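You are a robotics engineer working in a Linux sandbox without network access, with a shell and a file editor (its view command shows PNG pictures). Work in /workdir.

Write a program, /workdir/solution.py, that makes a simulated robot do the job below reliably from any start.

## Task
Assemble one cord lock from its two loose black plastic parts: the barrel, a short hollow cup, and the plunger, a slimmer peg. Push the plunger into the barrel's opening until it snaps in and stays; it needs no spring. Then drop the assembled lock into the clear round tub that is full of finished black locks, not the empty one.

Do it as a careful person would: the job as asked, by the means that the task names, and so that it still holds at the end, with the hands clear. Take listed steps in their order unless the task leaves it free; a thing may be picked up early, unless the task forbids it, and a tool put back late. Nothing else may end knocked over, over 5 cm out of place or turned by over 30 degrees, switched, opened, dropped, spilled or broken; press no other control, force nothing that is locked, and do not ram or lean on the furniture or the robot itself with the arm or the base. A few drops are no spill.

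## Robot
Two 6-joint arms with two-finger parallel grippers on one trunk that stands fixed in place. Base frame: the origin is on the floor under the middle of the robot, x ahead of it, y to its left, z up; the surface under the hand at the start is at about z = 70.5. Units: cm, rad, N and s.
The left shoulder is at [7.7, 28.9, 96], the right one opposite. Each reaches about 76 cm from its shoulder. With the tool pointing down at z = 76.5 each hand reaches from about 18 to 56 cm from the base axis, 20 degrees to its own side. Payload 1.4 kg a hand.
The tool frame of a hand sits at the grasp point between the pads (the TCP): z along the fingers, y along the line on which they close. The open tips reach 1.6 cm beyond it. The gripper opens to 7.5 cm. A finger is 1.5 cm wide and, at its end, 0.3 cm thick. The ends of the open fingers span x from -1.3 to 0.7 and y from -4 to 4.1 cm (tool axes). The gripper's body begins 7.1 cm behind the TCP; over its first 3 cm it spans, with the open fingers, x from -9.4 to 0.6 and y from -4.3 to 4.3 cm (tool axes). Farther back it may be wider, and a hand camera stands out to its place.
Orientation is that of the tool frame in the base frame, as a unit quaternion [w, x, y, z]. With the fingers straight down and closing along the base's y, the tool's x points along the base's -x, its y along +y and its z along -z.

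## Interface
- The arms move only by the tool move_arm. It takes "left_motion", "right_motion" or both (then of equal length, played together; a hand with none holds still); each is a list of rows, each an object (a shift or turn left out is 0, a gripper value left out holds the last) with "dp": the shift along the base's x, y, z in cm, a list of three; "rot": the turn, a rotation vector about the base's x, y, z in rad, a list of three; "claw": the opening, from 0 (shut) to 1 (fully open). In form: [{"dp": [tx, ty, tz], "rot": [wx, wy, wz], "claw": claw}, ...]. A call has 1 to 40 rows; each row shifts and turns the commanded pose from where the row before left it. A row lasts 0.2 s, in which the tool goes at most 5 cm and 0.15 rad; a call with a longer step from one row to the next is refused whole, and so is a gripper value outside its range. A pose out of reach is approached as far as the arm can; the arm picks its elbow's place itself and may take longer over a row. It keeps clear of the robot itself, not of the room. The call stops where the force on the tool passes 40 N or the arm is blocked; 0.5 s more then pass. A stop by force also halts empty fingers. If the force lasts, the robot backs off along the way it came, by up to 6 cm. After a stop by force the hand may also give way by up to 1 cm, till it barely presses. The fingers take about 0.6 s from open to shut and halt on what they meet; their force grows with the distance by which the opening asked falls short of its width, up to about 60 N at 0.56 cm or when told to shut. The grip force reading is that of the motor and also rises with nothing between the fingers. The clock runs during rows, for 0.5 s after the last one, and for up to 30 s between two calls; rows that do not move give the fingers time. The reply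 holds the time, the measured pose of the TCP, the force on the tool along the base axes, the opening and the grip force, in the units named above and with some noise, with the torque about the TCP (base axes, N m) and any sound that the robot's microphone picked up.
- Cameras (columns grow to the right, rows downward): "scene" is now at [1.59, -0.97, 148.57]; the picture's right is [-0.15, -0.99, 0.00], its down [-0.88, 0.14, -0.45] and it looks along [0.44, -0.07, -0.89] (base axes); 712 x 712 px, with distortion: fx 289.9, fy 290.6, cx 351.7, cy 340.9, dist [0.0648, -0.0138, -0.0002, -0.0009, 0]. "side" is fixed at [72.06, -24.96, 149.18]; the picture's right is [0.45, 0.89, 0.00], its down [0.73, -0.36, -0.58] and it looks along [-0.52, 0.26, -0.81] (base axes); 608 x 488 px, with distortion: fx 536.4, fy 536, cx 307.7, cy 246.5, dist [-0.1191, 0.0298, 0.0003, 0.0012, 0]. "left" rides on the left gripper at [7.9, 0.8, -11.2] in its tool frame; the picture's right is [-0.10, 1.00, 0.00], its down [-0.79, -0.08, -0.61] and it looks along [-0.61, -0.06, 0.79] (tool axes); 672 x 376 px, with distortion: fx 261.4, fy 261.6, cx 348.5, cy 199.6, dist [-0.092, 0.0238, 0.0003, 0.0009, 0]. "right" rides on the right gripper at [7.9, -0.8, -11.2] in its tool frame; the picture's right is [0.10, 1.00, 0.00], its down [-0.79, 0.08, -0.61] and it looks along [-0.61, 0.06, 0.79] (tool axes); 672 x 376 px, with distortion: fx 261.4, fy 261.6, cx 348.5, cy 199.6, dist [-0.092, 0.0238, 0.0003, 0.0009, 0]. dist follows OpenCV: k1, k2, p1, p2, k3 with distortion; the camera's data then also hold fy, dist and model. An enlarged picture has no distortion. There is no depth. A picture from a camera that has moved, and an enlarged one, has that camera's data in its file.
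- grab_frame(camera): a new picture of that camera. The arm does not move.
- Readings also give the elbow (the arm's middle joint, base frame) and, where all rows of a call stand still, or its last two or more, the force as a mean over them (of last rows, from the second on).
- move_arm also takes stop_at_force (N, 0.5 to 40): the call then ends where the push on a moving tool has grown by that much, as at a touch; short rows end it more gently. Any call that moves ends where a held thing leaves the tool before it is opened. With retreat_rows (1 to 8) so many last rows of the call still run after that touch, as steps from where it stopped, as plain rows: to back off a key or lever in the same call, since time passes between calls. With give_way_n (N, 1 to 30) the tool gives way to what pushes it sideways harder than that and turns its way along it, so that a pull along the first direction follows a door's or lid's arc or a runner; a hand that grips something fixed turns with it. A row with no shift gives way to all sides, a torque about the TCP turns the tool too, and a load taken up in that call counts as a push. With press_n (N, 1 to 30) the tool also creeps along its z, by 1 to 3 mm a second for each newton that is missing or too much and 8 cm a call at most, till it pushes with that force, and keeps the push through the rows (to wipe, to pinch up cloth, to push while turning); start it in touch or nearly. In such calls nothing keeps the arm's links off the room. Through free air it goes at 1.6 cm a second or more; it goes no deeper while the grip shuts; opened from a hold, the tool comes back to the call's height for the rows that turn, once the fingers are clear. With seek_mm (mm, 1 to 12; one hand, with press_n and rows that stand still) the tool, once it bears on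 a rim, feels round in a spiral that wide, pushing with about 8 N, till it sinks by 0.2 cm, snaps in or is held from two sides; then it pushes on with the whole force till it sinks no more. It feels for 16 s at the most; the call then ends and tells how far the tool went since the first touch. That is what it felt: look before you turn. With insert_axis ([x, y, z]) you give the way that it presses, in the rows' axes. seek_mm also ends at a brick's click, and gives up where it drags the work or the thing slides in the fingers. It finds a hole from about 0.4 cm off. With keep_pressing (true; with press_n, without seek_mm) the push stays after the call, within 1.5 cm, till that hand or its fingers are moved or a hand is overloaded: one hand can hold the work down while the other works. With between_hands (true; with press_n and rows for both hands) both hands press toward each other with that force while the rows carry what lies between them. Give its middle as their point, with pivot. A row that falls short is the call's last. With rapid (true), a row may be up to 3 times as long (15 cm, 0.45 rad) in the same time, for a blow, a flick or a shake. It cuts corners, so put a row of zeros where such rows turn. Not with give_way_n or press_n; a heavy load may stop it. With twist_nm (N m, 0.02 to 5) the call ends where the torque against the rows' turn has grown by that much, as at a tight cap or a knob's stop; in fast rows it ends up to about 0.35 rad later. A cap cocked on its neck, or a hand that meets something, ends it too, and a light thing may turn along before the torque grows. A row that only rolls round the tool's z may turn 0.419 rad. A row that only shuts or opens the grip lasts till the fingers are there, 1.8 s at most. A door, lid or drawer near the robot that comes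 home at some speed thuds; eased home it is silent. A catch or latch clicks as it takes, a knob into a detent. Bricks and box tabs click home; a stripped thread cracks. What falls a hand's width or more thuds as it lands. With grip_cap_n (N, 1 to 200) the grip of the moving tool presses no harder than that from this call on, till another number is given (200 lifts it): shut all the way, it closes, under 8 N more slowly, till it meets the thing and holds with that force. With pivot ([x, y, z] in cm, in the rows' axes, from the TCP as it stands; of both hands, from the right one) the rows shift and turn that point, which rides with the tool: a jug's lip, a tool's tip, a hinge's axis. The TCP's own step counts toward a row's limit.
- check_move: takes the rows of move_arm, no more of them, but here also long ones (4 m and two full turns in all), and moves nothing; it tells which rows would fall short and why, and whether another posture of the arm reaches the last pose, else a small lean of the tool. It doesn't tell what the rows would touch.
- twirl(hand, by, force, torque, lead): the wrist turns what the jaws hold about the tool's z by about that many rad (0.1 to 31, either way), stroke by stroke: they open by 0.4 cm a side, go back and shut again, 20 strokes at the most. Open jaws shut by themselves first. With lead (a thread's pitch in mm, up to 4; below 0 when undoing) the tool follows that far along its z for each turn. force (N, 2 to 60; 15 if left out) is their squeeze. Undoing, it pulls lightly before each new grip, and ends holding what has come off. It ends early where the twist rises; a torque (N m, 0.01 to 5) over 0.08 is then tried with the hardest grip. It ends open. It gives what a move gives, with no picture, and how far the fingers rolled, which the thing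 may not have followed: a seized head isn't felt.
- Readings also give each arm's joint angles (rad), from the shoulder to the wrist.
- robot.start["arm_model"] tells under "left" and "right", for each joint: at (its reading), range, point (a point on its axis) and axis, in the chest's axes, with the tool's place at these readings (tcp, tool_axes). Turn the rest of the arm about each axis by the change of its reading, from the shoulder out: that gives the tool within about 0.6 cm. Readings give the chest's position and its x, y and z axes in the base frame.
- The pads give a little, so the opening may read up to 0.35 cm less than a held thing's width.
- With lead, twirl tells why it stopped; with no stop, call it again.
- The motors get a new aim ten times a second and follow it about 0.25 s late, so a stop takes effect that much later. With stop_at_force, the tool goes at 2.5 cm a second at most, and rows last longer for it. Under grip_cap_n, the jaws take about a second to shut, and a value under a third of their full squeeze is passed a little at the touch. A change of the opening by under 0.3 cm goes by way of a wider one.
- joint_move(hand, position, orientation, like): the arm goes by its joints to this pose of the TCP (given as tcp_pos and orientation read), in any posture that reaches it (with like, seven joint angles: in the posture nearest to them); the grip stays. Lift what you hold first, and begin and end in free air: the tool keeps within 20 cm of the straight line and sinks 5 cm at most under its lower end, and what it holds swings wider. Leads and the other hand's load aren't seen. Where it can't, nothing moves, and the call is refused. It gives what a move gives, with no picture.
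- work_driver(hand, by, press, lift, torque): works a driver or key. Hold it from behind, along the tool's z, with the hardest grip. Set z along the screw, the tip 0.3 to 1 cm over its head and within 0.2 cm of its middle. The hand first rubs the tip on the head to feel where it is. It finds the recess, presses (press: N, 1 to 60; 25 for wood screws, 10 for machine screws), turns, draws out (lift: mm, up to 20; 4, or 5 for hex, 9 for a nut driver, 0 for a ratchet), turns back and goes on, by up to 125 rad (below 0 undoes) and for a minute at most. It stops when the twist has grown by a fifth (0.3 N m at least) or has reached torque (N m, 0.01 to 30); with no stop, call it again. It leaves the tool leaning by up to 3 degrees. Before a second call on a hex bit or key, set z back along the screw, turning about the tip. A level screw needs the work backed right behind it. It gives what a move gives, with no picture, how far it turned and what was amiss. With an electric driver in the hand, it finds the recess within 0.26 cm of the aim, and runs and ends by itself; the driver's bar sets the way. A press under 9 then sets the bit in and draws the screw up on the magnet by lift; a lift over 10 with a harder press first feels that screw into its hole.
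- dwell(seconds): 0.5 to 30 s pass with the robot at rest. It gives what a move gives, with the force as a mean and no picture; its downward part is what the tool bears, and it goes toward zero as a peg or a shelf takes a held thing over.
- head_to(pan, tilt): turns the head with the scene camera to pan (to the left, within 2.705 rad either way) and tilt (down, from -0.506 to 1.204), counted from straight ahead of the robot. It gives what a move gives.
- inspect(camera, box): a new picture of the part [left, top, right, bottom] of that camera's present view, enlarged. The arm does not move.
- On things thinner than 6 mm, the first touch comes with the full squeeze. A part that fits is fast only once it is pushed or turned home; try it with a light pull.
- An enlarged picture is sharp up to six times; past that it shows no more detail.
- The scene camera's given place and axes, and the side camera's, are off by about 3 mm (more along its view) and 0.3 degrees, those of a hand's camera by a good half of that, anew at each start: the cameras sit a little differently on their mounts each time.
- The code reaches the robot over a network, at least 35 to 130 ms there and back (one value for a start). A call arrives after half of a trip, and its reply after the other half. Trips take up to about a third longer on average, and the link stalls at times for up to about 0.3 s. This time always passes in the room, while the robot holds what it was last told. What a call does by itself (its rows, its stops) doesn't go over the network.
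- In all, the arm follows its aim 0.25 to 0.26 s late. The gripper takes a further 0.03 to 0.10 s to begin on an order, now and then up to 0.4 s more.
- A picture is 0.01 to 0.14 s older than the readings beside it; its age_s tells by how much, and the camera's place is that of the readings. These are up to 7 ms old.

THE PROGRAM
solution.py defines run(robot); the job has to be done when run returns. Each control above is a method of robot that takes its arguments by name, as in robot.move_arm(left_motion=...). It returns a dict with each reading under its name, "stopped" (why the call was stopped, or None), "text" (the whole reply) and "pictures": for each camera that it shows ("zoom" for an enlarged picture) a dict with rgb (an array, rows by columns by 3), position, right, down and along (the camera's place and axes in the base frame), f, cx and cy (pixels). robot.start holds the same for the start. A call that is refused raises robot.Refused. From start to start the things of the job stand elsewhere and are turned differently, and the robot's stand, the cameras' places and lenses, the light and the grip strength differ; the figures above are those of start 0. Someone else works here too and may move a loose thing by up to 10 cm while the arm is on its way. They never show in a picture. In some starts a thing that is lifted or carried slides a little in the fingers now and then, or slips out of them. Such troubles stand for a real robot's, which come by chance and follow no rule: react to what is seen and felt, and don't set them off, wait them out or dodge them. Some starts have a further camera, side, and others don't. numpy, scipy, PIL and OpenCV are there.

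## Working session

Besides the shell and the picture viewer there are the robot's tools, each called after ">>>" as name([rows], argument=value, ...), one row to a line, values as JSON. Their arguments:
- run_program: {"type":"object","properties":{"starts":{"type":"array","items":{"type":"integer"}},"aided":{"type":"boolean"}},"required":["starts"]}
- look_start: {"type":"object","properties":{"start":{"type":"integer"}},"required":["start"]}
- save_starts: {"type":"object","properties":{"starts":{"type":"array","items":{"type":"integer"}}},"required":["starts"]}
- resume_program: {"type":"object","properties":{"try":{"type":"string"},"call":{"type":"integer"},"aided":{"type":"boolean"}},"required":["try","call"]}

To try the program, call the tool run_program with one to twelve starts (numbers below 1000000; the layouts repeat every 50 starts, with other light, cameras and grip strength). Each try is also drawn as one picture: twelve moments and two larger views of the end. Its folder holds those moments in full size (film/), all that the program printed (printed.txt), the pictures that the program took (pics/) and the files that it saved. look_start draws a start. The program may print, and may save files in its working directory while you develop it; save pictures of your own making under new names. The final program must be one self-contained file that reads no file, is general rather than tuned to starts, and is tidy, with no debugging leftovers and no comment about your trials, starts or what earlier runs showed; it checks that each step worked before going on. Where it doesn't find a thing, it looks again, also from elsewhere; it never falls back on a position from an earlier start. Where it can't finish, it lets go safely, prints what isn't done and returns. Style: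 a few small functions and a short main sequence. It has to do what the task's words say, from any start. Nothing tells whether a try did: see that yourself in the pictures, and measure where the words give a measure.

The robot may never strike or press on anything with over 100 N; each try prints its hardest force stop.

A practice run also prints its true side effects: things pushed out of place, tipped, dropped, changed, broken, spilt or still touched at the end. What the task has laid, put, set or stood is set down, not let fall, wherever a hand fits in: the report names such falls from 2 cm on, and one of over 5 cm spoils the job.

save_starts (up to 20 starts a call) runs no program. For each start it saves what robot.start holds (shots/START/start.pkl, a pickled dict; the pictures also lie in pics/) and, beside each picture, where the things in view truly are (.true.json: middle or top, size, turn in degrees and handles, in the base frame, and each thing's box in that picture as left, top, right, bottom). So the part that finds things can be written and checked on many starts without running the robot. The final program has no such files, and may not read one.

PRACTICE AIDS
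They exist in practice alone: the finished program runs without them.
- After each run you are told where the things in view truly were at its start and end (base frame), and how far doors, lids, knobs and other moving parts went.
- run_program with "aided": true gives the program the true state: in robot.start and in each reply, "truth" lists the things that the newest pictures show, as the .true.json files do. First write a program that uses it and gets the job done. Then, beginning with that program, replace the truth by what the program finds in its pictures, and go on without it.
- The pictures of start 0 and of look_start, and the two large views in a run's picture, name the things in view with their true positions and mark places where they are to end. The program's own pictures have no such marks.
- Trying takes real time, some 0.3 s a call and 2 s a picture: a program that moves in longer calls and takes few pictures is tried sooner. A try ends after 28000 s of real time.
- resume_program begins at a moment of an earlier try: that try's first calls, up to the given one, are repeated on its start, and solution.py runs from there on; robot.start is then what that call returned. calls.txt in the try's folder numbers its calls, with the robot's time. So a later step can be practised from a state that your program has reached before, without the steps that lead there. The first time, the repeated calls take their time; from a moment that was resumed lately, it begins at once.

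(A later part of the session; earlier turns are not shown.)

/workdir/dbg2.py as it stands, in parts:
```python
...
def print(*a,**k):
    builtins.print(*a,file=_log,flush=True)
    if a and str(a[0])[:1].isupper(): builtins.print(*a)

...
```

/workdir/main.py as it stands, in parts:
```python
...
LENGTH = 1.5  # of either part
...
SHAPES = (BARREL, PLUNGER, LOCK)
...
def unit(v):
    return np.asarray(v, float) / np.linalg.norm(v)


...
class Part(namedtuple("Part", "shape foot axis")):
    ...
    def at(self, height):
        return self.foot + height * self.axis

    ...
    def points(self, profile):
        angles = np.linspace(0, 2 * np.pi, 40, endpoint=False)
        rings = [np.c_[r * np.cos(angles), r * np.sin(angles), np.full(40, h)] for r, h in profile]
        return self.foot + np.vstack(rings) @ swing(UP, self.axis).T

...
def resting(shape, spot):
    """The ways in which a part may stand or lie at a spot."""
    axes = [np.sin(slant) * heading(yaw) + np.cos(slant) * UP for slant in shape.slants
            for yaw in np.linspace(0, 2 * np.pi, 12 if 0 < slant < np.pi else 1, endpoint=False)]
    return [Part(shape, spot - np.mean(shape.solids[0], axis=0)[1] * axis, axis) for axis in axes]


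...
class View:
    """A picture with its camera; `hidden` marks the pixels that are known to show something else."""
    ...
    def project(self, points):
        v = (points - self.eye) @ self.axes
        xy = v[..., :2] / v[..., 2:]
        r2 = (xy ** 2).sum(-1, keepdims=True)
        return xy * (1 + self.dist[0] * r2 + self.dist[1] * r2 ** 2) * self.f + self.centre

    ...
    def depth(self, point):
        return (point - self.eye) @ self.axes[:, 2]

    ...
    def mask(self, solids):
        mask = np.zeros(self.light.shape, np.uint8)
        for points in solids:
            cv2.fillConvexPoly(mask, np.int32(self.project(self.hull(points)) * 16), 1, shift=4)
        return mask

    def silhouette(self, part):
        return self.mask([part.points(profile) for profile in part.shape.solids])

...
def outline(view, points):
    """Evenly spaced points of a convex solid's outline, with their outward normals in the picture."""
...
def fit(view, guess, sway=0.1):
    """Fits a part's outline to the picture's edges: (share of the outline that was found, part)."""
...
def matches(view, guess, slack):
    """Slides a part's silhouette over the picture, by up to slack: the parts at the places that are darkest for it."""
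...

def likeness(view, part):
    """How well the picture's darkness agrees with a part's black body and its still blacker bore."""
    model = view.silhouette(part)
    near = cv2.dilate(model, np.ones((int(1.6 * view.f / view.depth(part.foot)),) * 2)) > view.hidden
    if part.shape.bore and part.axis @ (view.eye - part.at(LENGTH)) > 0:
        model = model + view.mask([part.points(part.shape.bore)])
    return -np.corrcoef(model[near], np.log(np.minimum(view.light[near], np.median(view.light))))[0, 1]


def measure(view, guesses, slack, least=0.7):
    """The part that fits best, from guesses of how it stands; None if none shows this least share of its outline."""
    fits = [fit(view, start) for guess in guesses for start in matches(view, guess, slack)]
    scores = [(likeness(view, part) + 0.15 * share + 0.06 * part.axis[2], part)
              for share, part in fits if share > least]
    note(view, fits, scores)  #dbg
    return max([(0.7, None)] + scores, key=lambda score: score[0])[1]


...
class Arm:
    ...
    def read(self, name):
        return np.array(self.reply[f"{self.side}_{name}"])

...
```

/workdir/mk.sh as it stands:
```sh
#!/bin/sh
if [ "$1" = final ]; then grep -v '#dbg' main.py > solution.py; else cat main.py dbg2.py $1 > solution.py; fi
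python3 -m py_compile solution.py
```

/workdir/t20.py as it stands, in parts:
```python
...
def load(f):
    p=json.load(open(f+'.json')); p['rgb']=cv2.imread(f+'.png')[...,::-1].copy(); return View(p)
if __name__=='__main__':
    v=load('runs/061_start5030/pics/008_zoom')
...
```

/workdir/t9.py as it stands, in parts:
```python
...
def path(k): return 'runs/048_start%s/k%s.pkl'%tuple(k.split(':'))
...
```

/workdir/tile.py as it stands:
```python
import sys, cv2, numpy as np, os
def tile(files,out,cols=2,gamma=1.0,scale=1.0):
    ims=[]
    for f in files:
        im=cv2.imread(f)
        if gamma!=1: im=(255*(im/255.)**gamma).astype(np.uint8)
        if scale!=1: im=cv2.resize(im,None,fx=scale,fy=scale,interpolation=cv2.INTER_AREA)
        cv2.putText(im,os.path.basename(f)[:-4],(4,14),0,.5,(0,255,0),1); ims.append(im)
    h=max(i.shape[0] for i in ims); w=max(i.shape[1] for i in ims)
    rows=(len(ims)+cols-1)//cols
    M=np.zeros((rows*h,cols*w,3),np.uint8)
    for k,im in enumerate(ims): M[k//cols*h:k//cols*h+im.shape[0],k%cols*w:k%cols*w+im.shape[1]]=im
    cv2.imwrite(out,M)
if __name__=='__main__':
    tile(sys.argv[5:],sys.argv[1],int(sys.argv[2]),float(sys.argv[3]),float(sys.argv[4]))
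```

```bash
cd /workdir && grep -v '#dbg' main.py > clean.py && cat > t25.py <<'E'
import sys,pickle,glob,numpy as np,cv2
import clean
from clean import *
def loadk(f):
    d,spot=pickle.load(open(f,'rb')); v=View.__new__(View); v.__dict__.update(d); return v,spot
def allfits(v,spot):
    g=[x for s in SHAPES for x in resting(s,spot)]
    g=g+[x._replace(foot=x.foot+2.5*unit(x.foot-v.eye)) for x in g]
    return [fit(v,st) for x in g for st in matches(v,x,3.5)]
def drawp(v,part,tag):
    im=(255*(v.rgb[...,::-1]/255.)**.5).astype(np.uint8).copy(); im=cv2.resize(im,None,fx=3,fy=3,interpolation=cv2.INTER_CUBIC)
    for pr in part.shape.solids+([part.shape.bore] if part.shape.bore else []):
        for x,y in np.round(3*v.project(outline(v,part.points(pr))[0])+1).astype(int): cv2.circle(im,(x,y),1,(0,255,0) if pr is not part.shape.bore or part.axis@(v.eye-part.at(1.5))>0 else (0,0,255),-1)
    x,y=np.int32(3*v.project(part.at(.75))); im=np.pad(im,((150,150),(150,150),(0,0)))[y+10:y+290,x+10:x+290].copy()
    cv2.putText(im,tag,(2,14),0,.45,(255,255,255)); return im
if __name__=='__main__':
    F=['053_start2021/k031','055_start4023/k044','055_start4030/k023']+['065_start96/k%03d'%n for n in (26,30,43,45,58,60,68,70,81,83)]
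    out={}
    for f in F:
        v,spot=loadk('runs/'+f+'.pkl'); out[f]=allfits(v,spot)
    pickle.dump(out,open('t25.pkl','wb'))
E
time python3 t25.py && cat > t26.py <<'E'
from t25 import *
out=pickle.load(open('t25.pkl','rb'))
def like2(view,part,k=None):
    model,light = view.silhouette(part), np.log(np.minimum(view.light, np.median(view.light)))
    near = cv2.dilate(model, np.ones((int(1.6 * view.f / view.depth(part.foot)),) * 2)) > view.hidden
    if part.shape.bore and part.axis @ (view.eye - part.at(LENGTH)) > 0:
        bore=view.mask([part.points(part.shape.bore)])
        k=int(0.3*view.f/view.depth(part.foot))
        model,light = model + bore, np.where(bore,cv2.morphologyEx(light,cv2.MORPH_OPEN,np.ones((k,k))),light)
    return -np.corrcoef(model[near], light[near])[0, 1]
rows=[]
for L in (likeness,like2):
    ims=[]
    for f,fits in out.items():
        v,spot=loadk('runs/'+f+'.pkl')
        sc=[(L(v,p)+.15*s+.06*p.axis[2],p) for s,p in fits if s>.7]
        b,p=max(sc,key=lambda x:x[0]); o=max(s for s,q in sc if q.shape.name!=p.shape.name or q.axis@p.axis<.85)
        print(f,np.degrees(p.axis).round(),'%.3f %.3f'%(b,b-o)); ims.append(drawp(v,p,'%s %.3f'%(f[-7:],b-o)))
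    ims.append(ims[0]*0)
    rows+= [np.hstack(ims[:7]),np.hstack(ims[7:14])]
cv2.imwrite('v/a.png',np.vstack(rows))
E
python3 t26.py
```

```text
053_start2021/k031 [-37.  33.  28.] 1.033 0.079
055_start4023/k044 [-52.  24.   6.] 1.030 0.058
055_start4030/k023 [-41.  29.  28.] 1.085 0.079
065_start96/k026 [-47.  18.  27.] 1.036 0.037
065_start96/k030 [ 42. -27.  28.] 1.015 0.004
065_start96/k043 [50.  3. 27.] 1.001 0.011
065_start96/k045 [ 21. -46.  27.] 1.017 0.012
065_start96/k058 [ -2. -50.  27.] 0.992 0.008
065_start96/k060 [ -2. -50.  28.] 1.003 0.021
065_start96/k068 [50. -2. 27.] 1.045 0.015
065_start96/k070 [50. -0. 28.] 1.041 0.010
065_start96/k081 [ 46. -20.  27.] 1.020 0.004
065_start96/k083 [50. -5. 28.] 1.029 0.024
053_start2021/k031 [-37.  33.  28.] 1.035 0.081
055_start4023/k044 [-52.  24.   6.] 1.033 0.061
055_start4030/k023 [-41.  29.  28.] 1.084 0.078
065_start96/k026 [-47.  16.  28.] 1.045 0.045
065_start96/k030 [-46.  19.  28.] 1.032 0.017
065_start96/k043 [50.  3. 27.] 1.001 0.011
065_start96/k045 [ 21. -46.  27.] 1.017 0.012
065_start96/k058 [ -2. -50.  27.] 0.992 0.008
065_start96/k060 [ -2. -50.  28.] 1.003 0.021
065_start96/k068 [50. -2. 27.] 1.045 0.015
065_start96/k070 [50. -0. 28.] 1.041 0.010
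065_start96/k081 [ 46. -20.  27.] 1.020 0.004
065_start96/k083 [50. -5. 28.] 1.029 0.024
real	0m50.015s
user	0m48.503s
sys	0m1.710s
```

View /workdir/v/a.png

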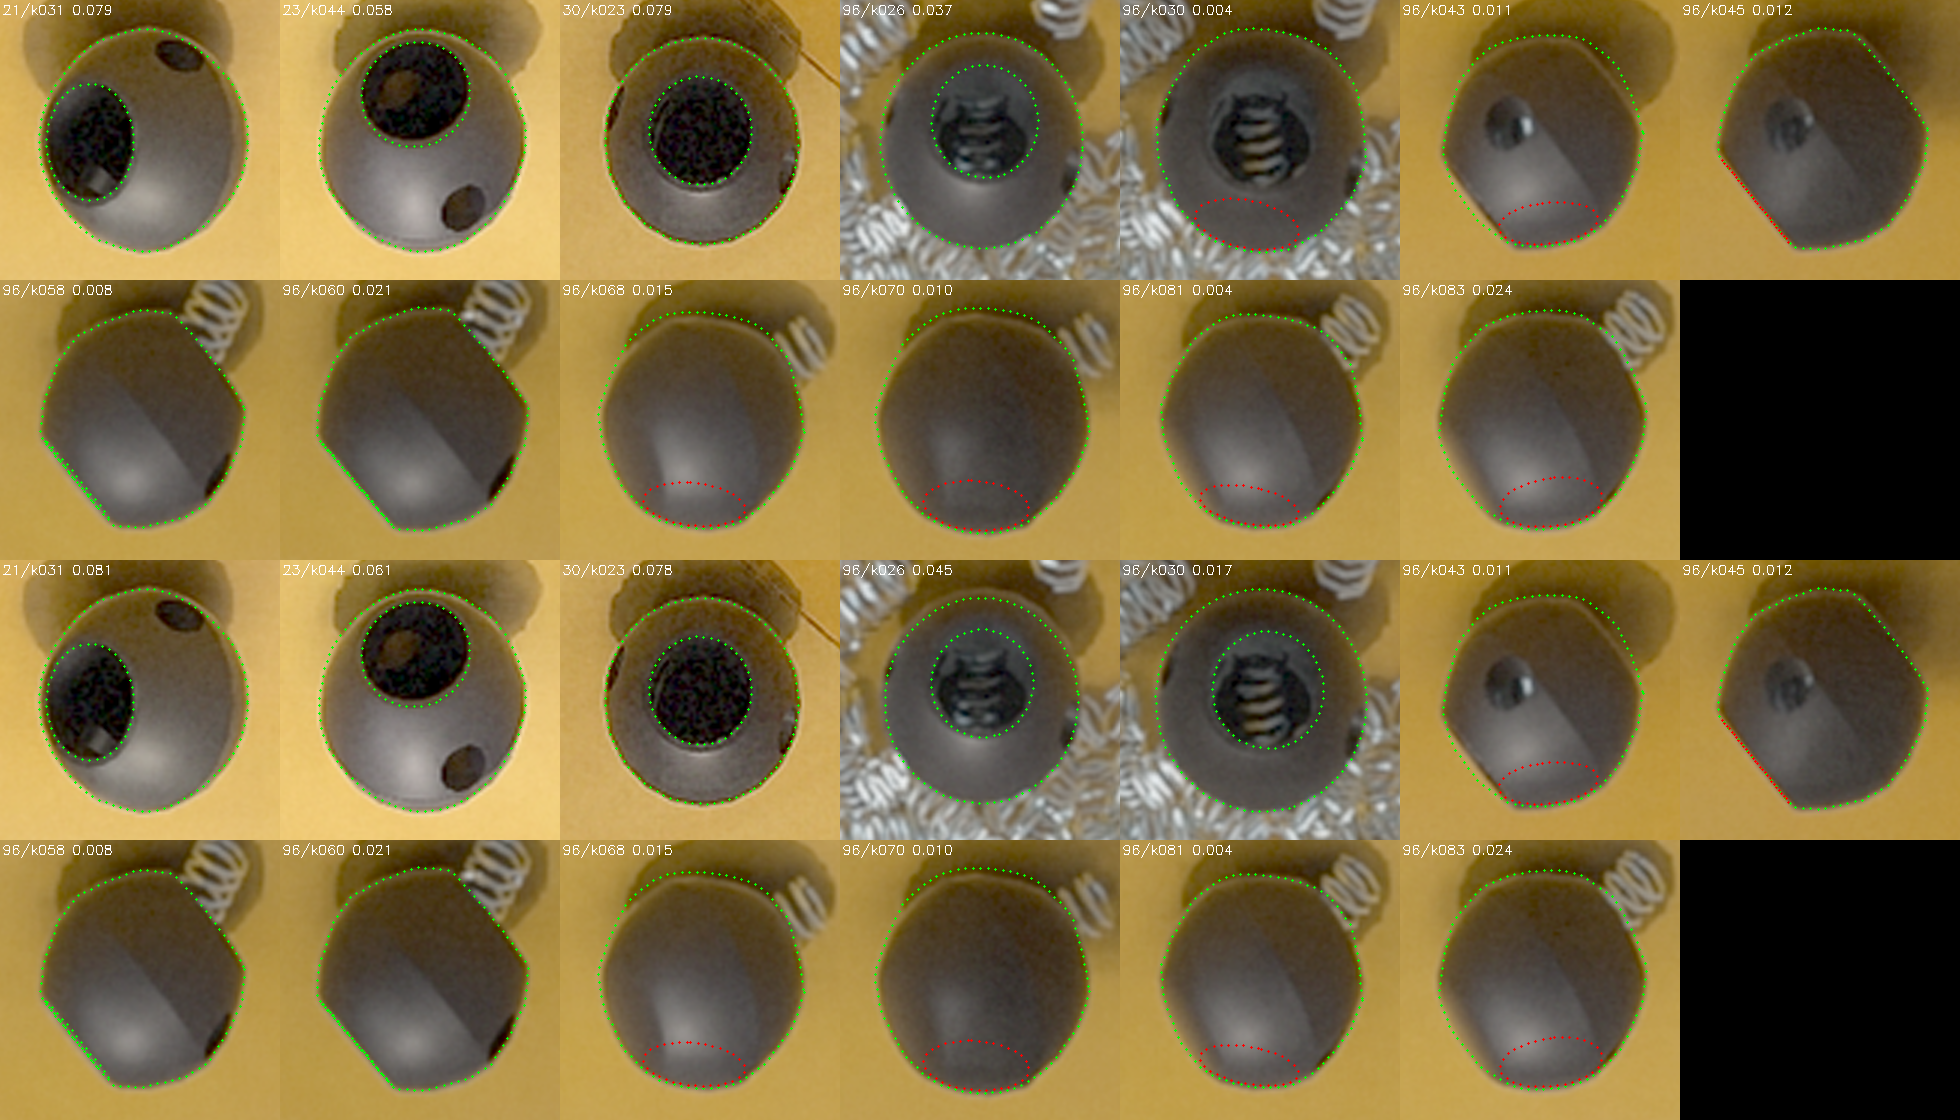

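```bash
cd /workdir/runs/065_start96 && python3 ../../tile.py /workdir/v/a.png 3 0.7 1 d008_m.jpg d009_m.jpg d011_m.jpg d013_m.jpg d015_m.jpg d017_m.jpg d020_m.jpg d021_m.jpg d023_m.jpg; ls | grep -v jpg | grep -v pkl; ls ../../shots | head -70 | tr '\n' ' '; python3 - <<'E'
import json,glob,collections
C=collections.Counter()
for f in glob.glob('/workdir/shots/*/pics/*scene*.true.json')+glob.glob('/workdir/shots/*/*scene*.true.json'):
    d=json.load(open(f))
    things=d if isinstance(d,list) else d.get('things',d)
    for t in things: C[t['name'] if isinstance(t,dict) else t]+=1
print(C)
E
```

```text
calls.txt
film
film.png
log.txt
pics
printed.txt
solution.py
0 1 10 11 12 13 14 15 16 17 18 19 2 20 21 22 23 24 25 26 27 28 29 3 30 31 32 33 34 35 36 37 38 39 4 5 6 7 8 9 Counter({'lock barrel': 40, 'tub of cord locks': 40, 'bag of springs': 40, 'lock plunger': 39, 'empty clear tub': 37, 'kitchen scale tare button': 12, 'kitchen scale': 3})
```

View /workdir/v/a.png

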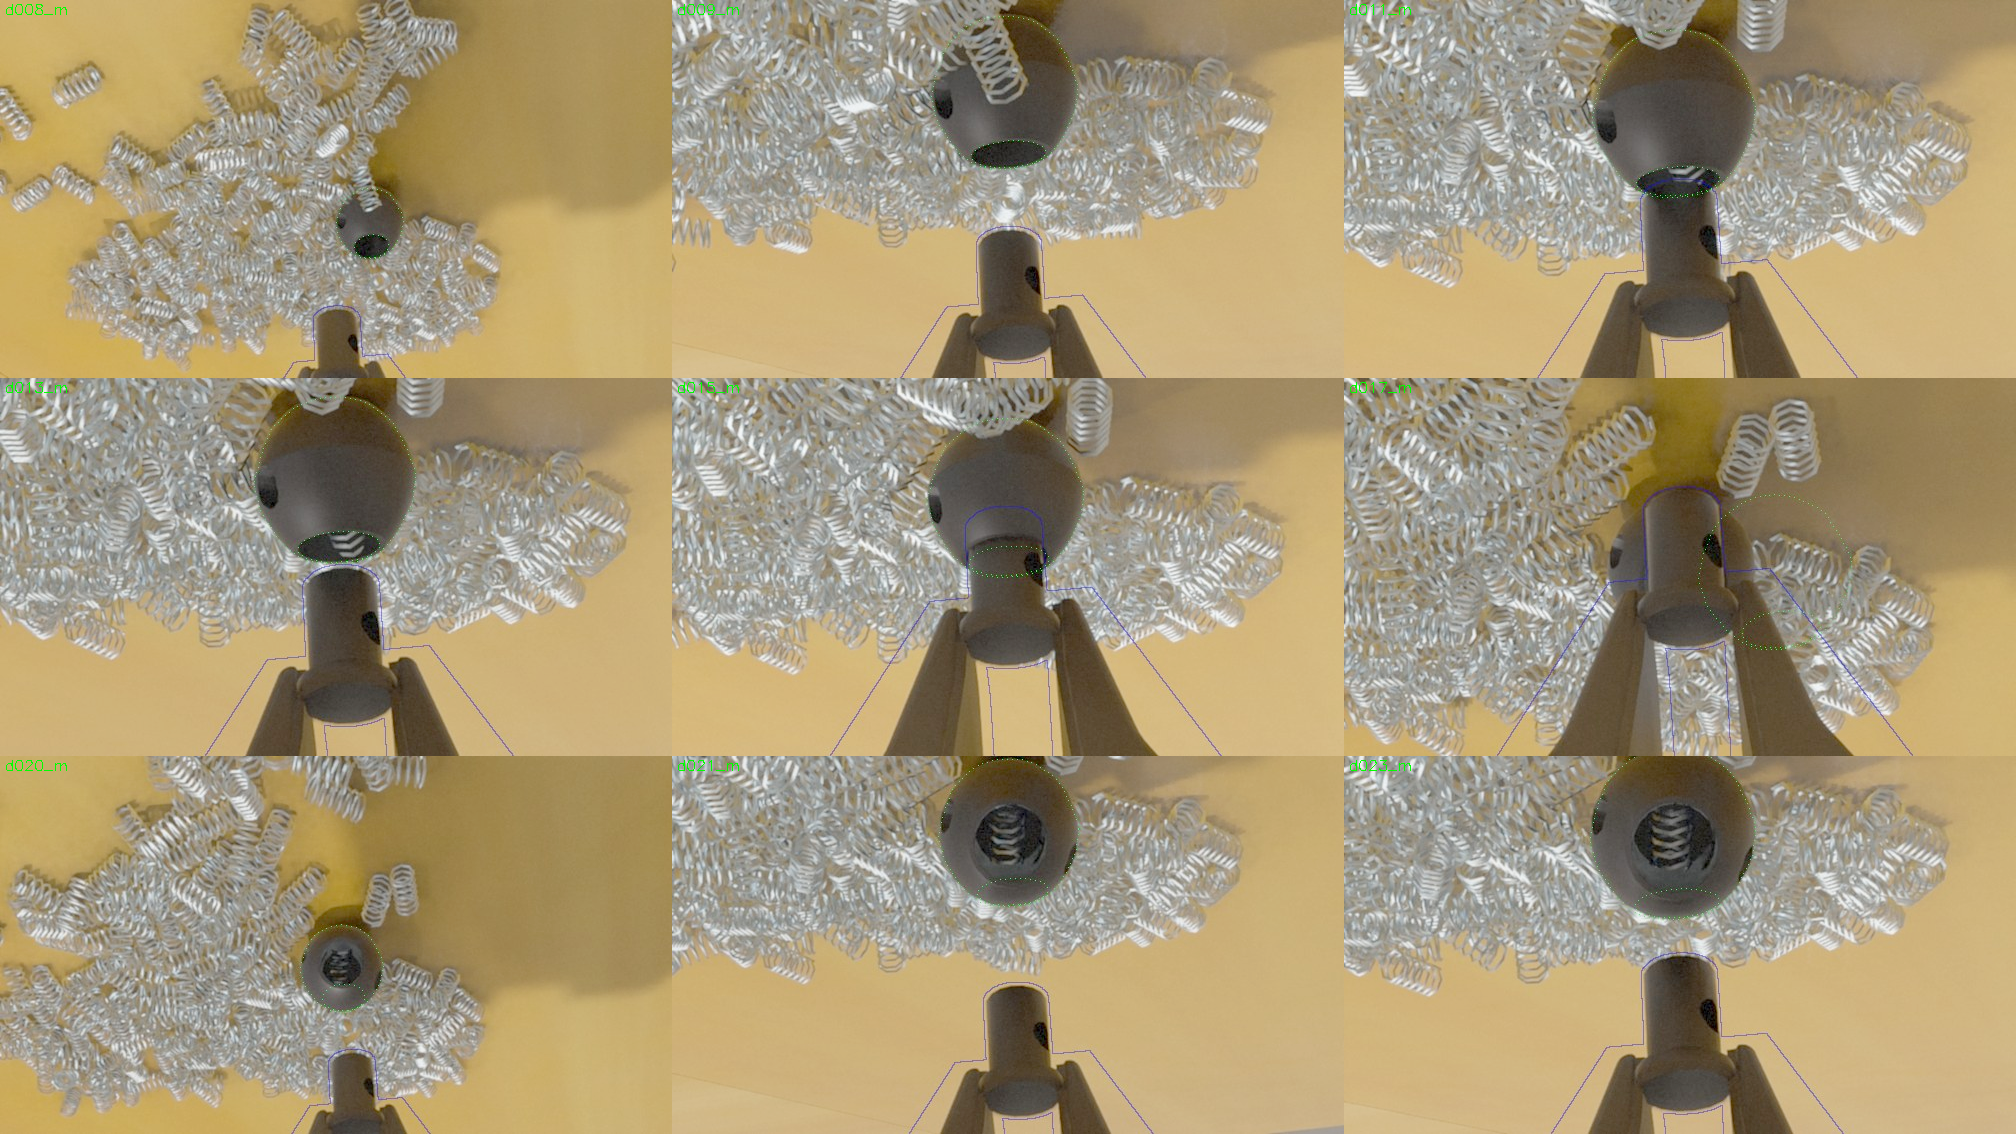

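```bash
cd /workdir && python3 - <<'E'
import json,glob,numpy as np,re,os,cv2
print(str(json.load(open('layouts.json')))[:600])
d=json.load(open(glob.glob('shots/0/pics/*scene*.true.json')[0])); print(json.dumps(d)[:1500])
ims=[];seen=set()
for f in sorted(glob.glob('runs/0[56]*_start*/log.txt'))[::-1]:
    L=open(f).read().splitlines(); s=int(f.split('start')[1].split('/')[0])
    if 'FAULT' in L[0]: continue
    for i,l in enumerate(L):
        if l.startswith('lean'):
            n=int(L[i-1].split()[0][1:]); p=os.path.dirname(f)+'/d%03d_m.jpg'%n
            if s%50 in seen and s%50!=46: break
            seen.add(s%50)
            im=cv2.resize(cv2.imread(p),None,fx=.42,fy=.42,interpolation=cv2.INTER_AREA); cv2.putText(im,'%d (%d)'%(s,s%50),(2,14),0,.5,(255,0,0),2); ims.append(im); break
while len(ims)%7: ims.append(ims[0]*0)
cv2.imwrite('v/a.png',np.vstack([np.hstack(ims[i:i+7]) for i in range(0,len(ims),7)])); print(len(ims),sorted(seen))
E
```

```text
{'0': {'B': [37.7, 8.3], 'P': [54.5, 0.0], 'U': [35.5, -17.6]}, '1': {'B': [66.6, 3.7], 'P': [64.5, -5.0], 'U': [41.3, -19.6]}, '2': {'B': [43.3, 19.8], 'P': [64.5, 5.0], 'U': [40.0, -8.5]}, '4': {'B': [36.3, 8.5], 'P': [54.5, 0.0], 'U': [31.3, -12.5]}, '5': {'B': [47.0, 4.2], 'P': [54.5, -5.0], 'U': [31.4, -17.3]}, '6': {'B': [52.2, 9.8], 'P': [64.5, 0.0], 'U': [45.5, -18.9]}, '7': {'B': [46.5, 16.9], 'P': [59.5, -5.0], 'U': [38.7, -21.6]}, '8': {'B': [55.1, 14.3], 'P': [64.5, 0.0], 'U': [39.1, -15.5]}, '9': {'B': [36.0, 9.6], 'P': [59.5, -5.0], 'U': [38.6, -12.1]}, '10': {'B': [46.5, 2.6], '
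{"time_s": 0.0, "things": [{"name": "lock barrel", "centre": [37.7, 8.3, 71.2], "size": [1.8, 1.8, 1.5], "yaw": -54.0, "tilt": 0, "foot_top_z": [70.5, 72.0], "box": [297, 350, 304, 357]}, {"name": "tub of cord locks", "centre": [35.5, -17.6, 73.8], "size": [13.4, 13.1, 6.6], "yaw": -137.0, "tilt": 0, "foot_top_z": [70.5, 77.1], "box": [366, 317, 418, 366]}, {"name": "lock plunger", "centre": [54.5, 0.0, 71.2], "size": [1.1, 1.0, 1.5], "yaw": -90.0, "tilt": 0, "foot_top_z": [70.5, 72.0]}, {"name": "empty clear tub", "centre": [56.2, -15.5, 73.8], "size": [13.4, 13.1, 6.6], "yaw": -90.0, "tilt": 0, "foot_top_z": [70.5, 77.1], "box": [347, 265, 393, 307]}, {"name": "bag of springs", "centre": [35.4, -40.2, 71.7], "corners": [[45.6, -42.1, 72.3], [34.6, -29.8, 72.3], [25.1, -38.3, 72.2], [36.2, -50.6, 72.3]], "top_z": 73.0, "box": [433, 308, 495, 369]}]}Traceback (most recent call last):
  File "<stdin>", line 7, in <module>
IndexError: list index out of range
```

View /workdir/v/a.png

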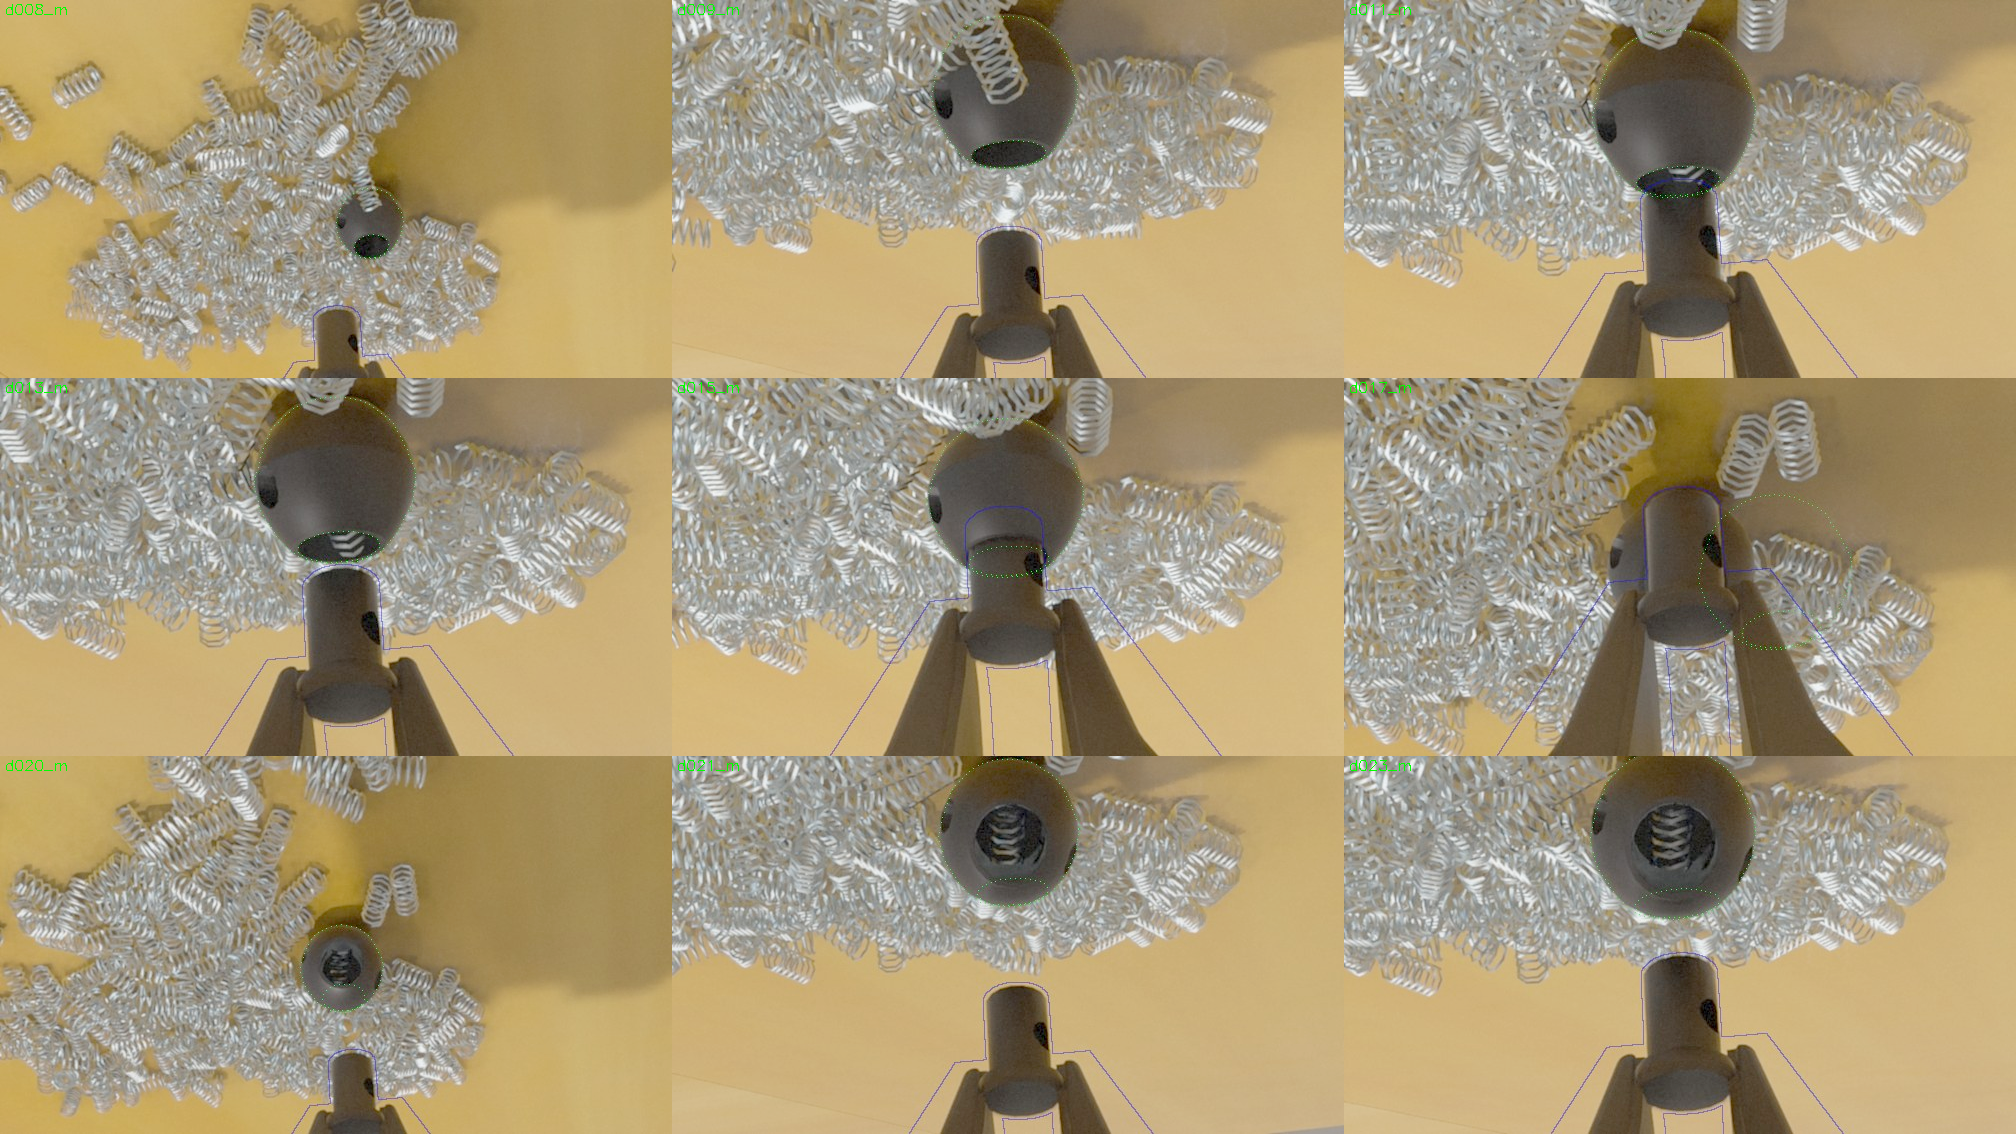

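```bash
cd /workdir && python3 - <<'E'
import json,glob,numpy as np,re,os,cv2
ims=[];seen=set()
for f in sorted(glob.glob('runs/0[56]*_start*/log.txt'))[::-1]:
    L=open(f).read().splitlines(); s=int(f.split('start')[1].split('/')[0])
    if not L or 'FAULT' in L[0]: continue
    for i,l in enumerate(L):
        if l.startswith('lean') and L[i-1].startswith(' m'):
            n=int(L[i-1].split()[0][1:]); p=os.path.dirname(f)+'/d%03d_m.jpg'%n
            if s%50 in seen and s%50!=46: break
            seen.add(s%50)
            im=cv2.resize(cv2.imread(p),(282,158),interpolation=cv2.INTER_AREA); cv2.putText(im,'%d (%d)'%(s,s%50),(2,14),0,.5,(255,0,0),2); ims.append(im); break
while len(ims)%7: ims.append(ims[0]*0)
cv2.imwrite('v/a.png',np.vstack([np.hstack(ims[i:i+7]) for i in range(0,len(ims),7)])); print(len(ims),sorted(seen))
E
```

```text
42 [0, 1, 2, 3, 4, 5, 6, 7, 8, 9, 10, 11, 12, 13, 14, 15, 16, 17, 18, 19, 20, 21, 22, 23, 24, 25, 26, 27, 28, 29, 30, 31, 32, 36, 41, 43, 46]
```

View /workdir/v/a.png

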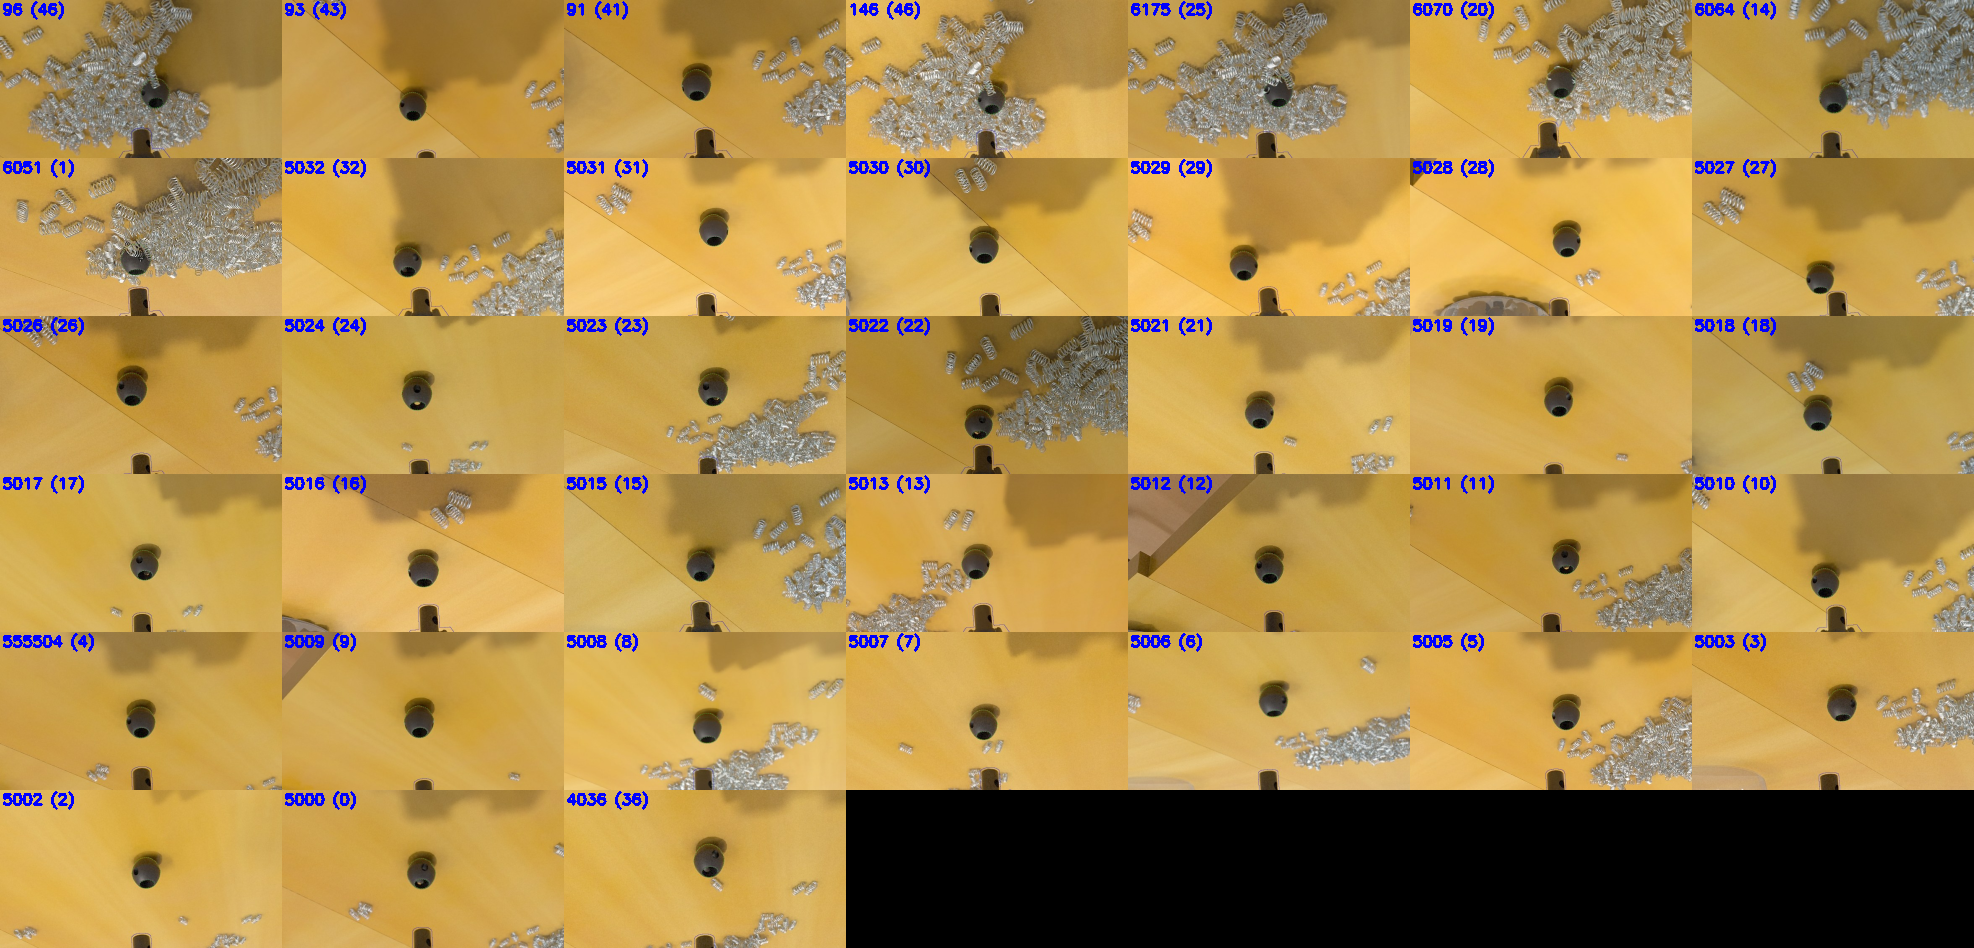

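```bash
cd /workdir && python3 - <<'E'
s=open('main.py').read()
old=s[s.index('def likeness'):s.index('def measure')]
new='''def likeness(view, part):
    """How well the picture's darkness agrees with a part's black body and its still blacker bore."""
    model, pixels = view.silhouette(part), view.f / view.depth(part.foot)
    light = np.log(np.minimum(view.light, np.median(view.light)))
    near = cv2.dilate(model, np.ones((int(1.6 * pixels),) * 2)) > view.hidden
    if part.shape.bore and part.axis @ (view.eye - part.at(LENGTH)) > 0:
        bore = view.mask([part.points(part.shape.bore)])
        without_wire = cv2.morphologyEx(light, cv2.MORPH_OPEN, np.ones((int(0.3 * pixels),) * 2))
        model, light = model + bore, np.where(bore, without_wire, light)
    return -np.corrcoef(model[near], light[near])[0, 1]


'''
s=s.replace(old,new)
open('main.py','w').write(s)
E
./mk.sh
```

```text
(no output)
```

>>> run_program(starts=[96,7046,7025,7001,7020,7096])

```text
start 96: the program ran to its end; ended at 330 s after 115 calls; force stops 0; side effects: none; picture: runs/068_start96/film.png
truly, at the start (base frame, cm): lock barrel middle [61.5, 14.8, 71.2], turned -138.0 degrees; tub of cord locks middle [34.2, -15.7, 73.8], turned 91.0 degrees; bag of springs middle [40.4, -40.2, 71.7]; lock plunger middle [59.5, 0.0, 71.2], turned -90.0 degrees; empty clear tub middle [61.2, -15.5, 73.8], turned -90.0 degrees
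truly, at the end (base frame, cm): lock barrel middle [33.7, -12.0, 74.1], turned 176.0 degrees; tub of cord locks middle [34.2, -15.7, 73.8], turned 91.0 degrees; bag of springs middle [40.4, -40.2, 71.7]; tally count key middle [45.6, -62.7, 72.6], slid to -0.0 (shut 0.0, open 0.2); tally counter middle [47.0, -63.5, 71.5], turned -90.0 degrees
truly, parts that move: tally count key slides from 0 (shut) to 2 (open) mm: -0 at the start, -0 to -0 on the way, -0 at the end; tally reset key slides from 0 (shut) to 2 (open) mm: -0 at the start, -0 to -0 on the way, -0 at the end; kitchen scale tare button slides from 0 (shut) to 2 (open) mm: -0 at the start, -0 to -0 on the way, -0 at the end; lock spring coils slides from 0 (shut) to 7 (open) mm: 0 at the start, 0 to 0 on the way, 0 at the end
Settle 3.59
Settle 2.07
Settle 2.42
Settle 3.26
Settle 7.76
Settle 3.51
Settle 3.18
Settle 0.97
Settle 2.89
Settle 1.58
Settle 1.19
Settle 0.86
Settle 1.65
Settle 1.11
Settle 0.75
Done: the lock is in the tub of finished locks.

start 7046: the program ran to its end; ended at 179 s after 100 calls; force stops 0; side effects: none; picture: runs/068_start7046/film.png
truly, at the start (base frame, cm): lock barrel middle [61.5, 14.8, 71.2], turned -138.0 degrees; tub of cord locks middle [34.2, -15.7, 73.8], turned 91.0 degrees
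truly, at the end (base frame, cm): lock barrel middle [30.0, -13.5, 73.6], turned 169.0 degrees; tub of cord locks middle [34.2, -15.7, 73.8], turned 91.0 degrees; bag of springs middle [40.4, -40.2, 71.7]; tally count key middle [45.6, -62.7, 72.6], slid to -0.0 (shut 0.0, open 0.2); tally counter middle [47.0, -63.5, 71.5], turned -90.0 degrees; lock plunger middle [29.5, -14.0, 74.1], turned -113.0 degrees
truly, parts that move: tally count key slides from 0 (shut) to 2 (open) mm: -0 at the start, -0 to -0 on the way, -0 at the end; tally reset key slides from 0 (shut) to 2 (open) mm: -0 at the start, -0 to -0 on the way, -0 at the end; kitchen scale tare button slides from 0 (shut) to 2 (open) mm: -0 at the start, -0 to -0 on the way, -0 at the end; lock spring coils slides from 0 (shut) to 7 (open) mm: 0 at the start, 0 to 0 on the way, 0 at the end
Settle 3.94
Settle 4.01
Settle 3.27
Settle 1.46
Settle 0.42
Done: the lock is in the tub of finished locks.

start 7025: the program ran to its end; ended at 143 s after 102 calls; force stops 0; side effects: none; picture: runs/068_start7025/film.png
truly, at the start (base frame, cm): lock barrel middle [61.2, 9.1, 71.2], turned 29.0 degrees; tub of cord locks middle [38.1, -11.5, 73.8], turned 91.0 degrees; empty clear tub middle [61.2, -20.5, 73.8], turned -90.0 degrees; bag of springs middle [40.4, -45.2, 71.7]; lock plunger middle [59.5, -5.0, 71.2], turned -90.0 degrees
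truly, at the end (base frame, cm): lock barrel middle [37.4, -6.7, 74.2], turned -51.0 degrees; tub of cord locks middle [38.1, -11.5, 73.8], turned 91.0 degrees; bag of springs middle [40.4, -45.2, 71.7]; tally count key middle [45.6, -67.7, 72.6], slid to -0.0 (shut 0.0, open 0.2); tally counter middle [47.0, -68.5, 71.5], turned -90.0 degrees
truly, parts that move: tally count key slides from 0 (shut) to 2 (open) mm: -0 at the start, -0 to -0 on the way, -0 at the end; tally reset key slides from 0 (shut) to 2 (open) mm: -0 at the start, -0 to -0 on the way, -0 at the end; kitchen scale tare button slides from 0 (shut) to 2 (open) mm: -0 at the start, -0 to -0 on the way, -0 at the end; lock spring coils slides from 0 (shut) to 7 (open) mm: 0 at the start, 0 to 0 on the way, 0 at the end
Settle 2.85
Settle 0.70
Done: the lock is in the tub of finished locks.

start 7001: the program ran to its end; ended at 140 s after 102 calls; force stops 0; side effects: none; picture: runs/068_start7001/film.png
truly, at the start (base frame, cm): lock barrel middle [66.6, 3.7, 71.2], turned 132.0 degrees; tub of cord locks middle [41.3, -19.6, 73.8], turned -46.0 degrees; bag of springs middle [45.4, -45.2, 71.7]; lock plunger middle [64.5, -5.0, 71.2], turned -90.0 degrees
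truly, at the end (base frame, cm): lock barrel middle [40.4, -15.2, 74.9], turned 68.0 degrees; tub of cord locks middle [41.3, -19.6, 73.8], turned -46.0 degrees; bag of springs middle [45.4, -45.2, 71.7]; tally count key middle [50.6, -67.7, 72.6], slid to -0.0 (shut 0.0, open 0.2); tally counter middle [52.0, -68.5, 71.5], turned -90.0 degrees
truly, parts that move: tally count key slides from 0 (shut) to 2 (open) mm: -0 at the start, -0 to -0 on the way, -0 at the end; tally reset key slides from 0 (shut) to 2 (open) mm: -0 at the start, -0 to -0 on the way, -0 at the end; kitchen scale tare button slides from 0 (shut) to 2 (open) mm: -0 at the start, -0 to -0 on the way, -0 at the end; lock spring coils slides from 0 (shut) to 7 (open) mm: 0 at the start, 0 to 0 on the way, 0 at the end
Settle 0.55
Done: the lock is in the tub of finished locks.

start 7020: the program ran to its end; ended at 277 s after 193 calls; force stops 0; side effects: none; picture: runs/068_start7020/film.png
truly, at the start (base frame, cm): lock barrel middle [60.2, 8.4, 71.2], turned 85.0 degrees; tub of cord locks middle [39.1, -9.5, 73.8], turned 145.0 degrees; bag of springs middle [40.4, -40.2, 71.7]; empty clear tub middle [61.2, -15.5, 73.8], turned -90.0 degrees; lock plunger middle [59.5, 0.0, 71.2], turned -90.0 degrees
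truly, at the end (base frame, cm): lock barrel middle [37.3, -5.9, 74.5], turned -36.0 degrees; tub of cord locks middle [39.1, -9.5, 73.8], turned 145.0 degrees; bag of springs middle [40.4, -40.2, 71.7]; tally count key middle [45.6, -62.7, 72.6], slid to -0.0 (shut 0.0, open 0.2); tally counter middle [47.0, -63.5, 71.5], turned -90.0 degrees
truly, parts that move: tally count key slides from 0 (shut) to 2 (open) mm: -0 at the start, -0 to -0 on the way, -0 at the end; tally reset key slides from 0 (shut) to 2 (open) mm: -0 at the start, -0 to -0 on the way, -0 at the end; kitchen scale tare button slides from 0 (shut) to 2 (open) mm: -0 at the start, -0 to -0 on the way, -0 at the end; lock spring coils slides from 0 (shut) to 7 (open) mm: 0 at the start, 0 to 0 on the way, 0 at the end
Settle 1.26
Settle 2.81
Settle 3.29
Settle 3.34
Settle 4.88
Settle 1.95
Settle 1.17
Settle 0.20
Done: the lock is in the tub of finished locks.

start 7096: the program ran to its end; ended at 398 s after 193 calls; force stops 0; side effects: none; picture: runs/068_start7096/film.png
truly, at the start (base frame, cm): lock barrel middle [61.5, 14.8, 71.2], turned -138.0 degrees; tub of cord locks middle [34.2, -15.7, 73.8], turned 91.0 degrees; empty clear tub middle [61.2, -15.5, 73.8], turned -90.0 degrees; lock plunger middle [59.5, 0.0, 71.2], turned -90.0 degrees; bag of springs middle [40.4, -40.2, 71.7]
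truly, at the end (base frame, cm): lock barrel middle [33.8, -11.5, 74.3], turned 179.0 degrees; tub of cord locks middle [34.2, -15.7, 73.8], turned 91.0 degrees; bag of springs middle [40.4, -40.2, 71.7]; tally count key middle [45.6, -62.7, 72.6], slid to -0.0 (shut 0.0, open 0.2); tally counter middle [47.0, -63.5, 71.5], turned -90.0 degrees
truly, parts that move: tally count key slides from 0 (shut) to 2 (open) mm: -0 at the start, -0 to -0 on the way, -0 at the end; tally reset key slides from 0 (shut) to 2 (open) mm: -0 at the start, -0 to -0 on the way, -0 at the end; lock spring coils slides from 0 (shut) to 7 (open) mm: 0 at the start, 0 to 0 on the way, 0 at the end; kitchen scale tare button slides from 0 (shut) to 2 (open) mm: -0 at the start, -0 to -0 on the way, -0 at the end
Settle 4.21
Settle 3.70
Settle 6.45
Settle 7.47
Settle 1.89
Settle 0.85
Settle 0.92
Settle 1.28
Settle 1.01
Settle 1.12
Settle 1.00
Settle 0.89
Settle 1.35
Settle 1.02
Settle 0.74
Done: the lock is in the tub of finished locks.
```

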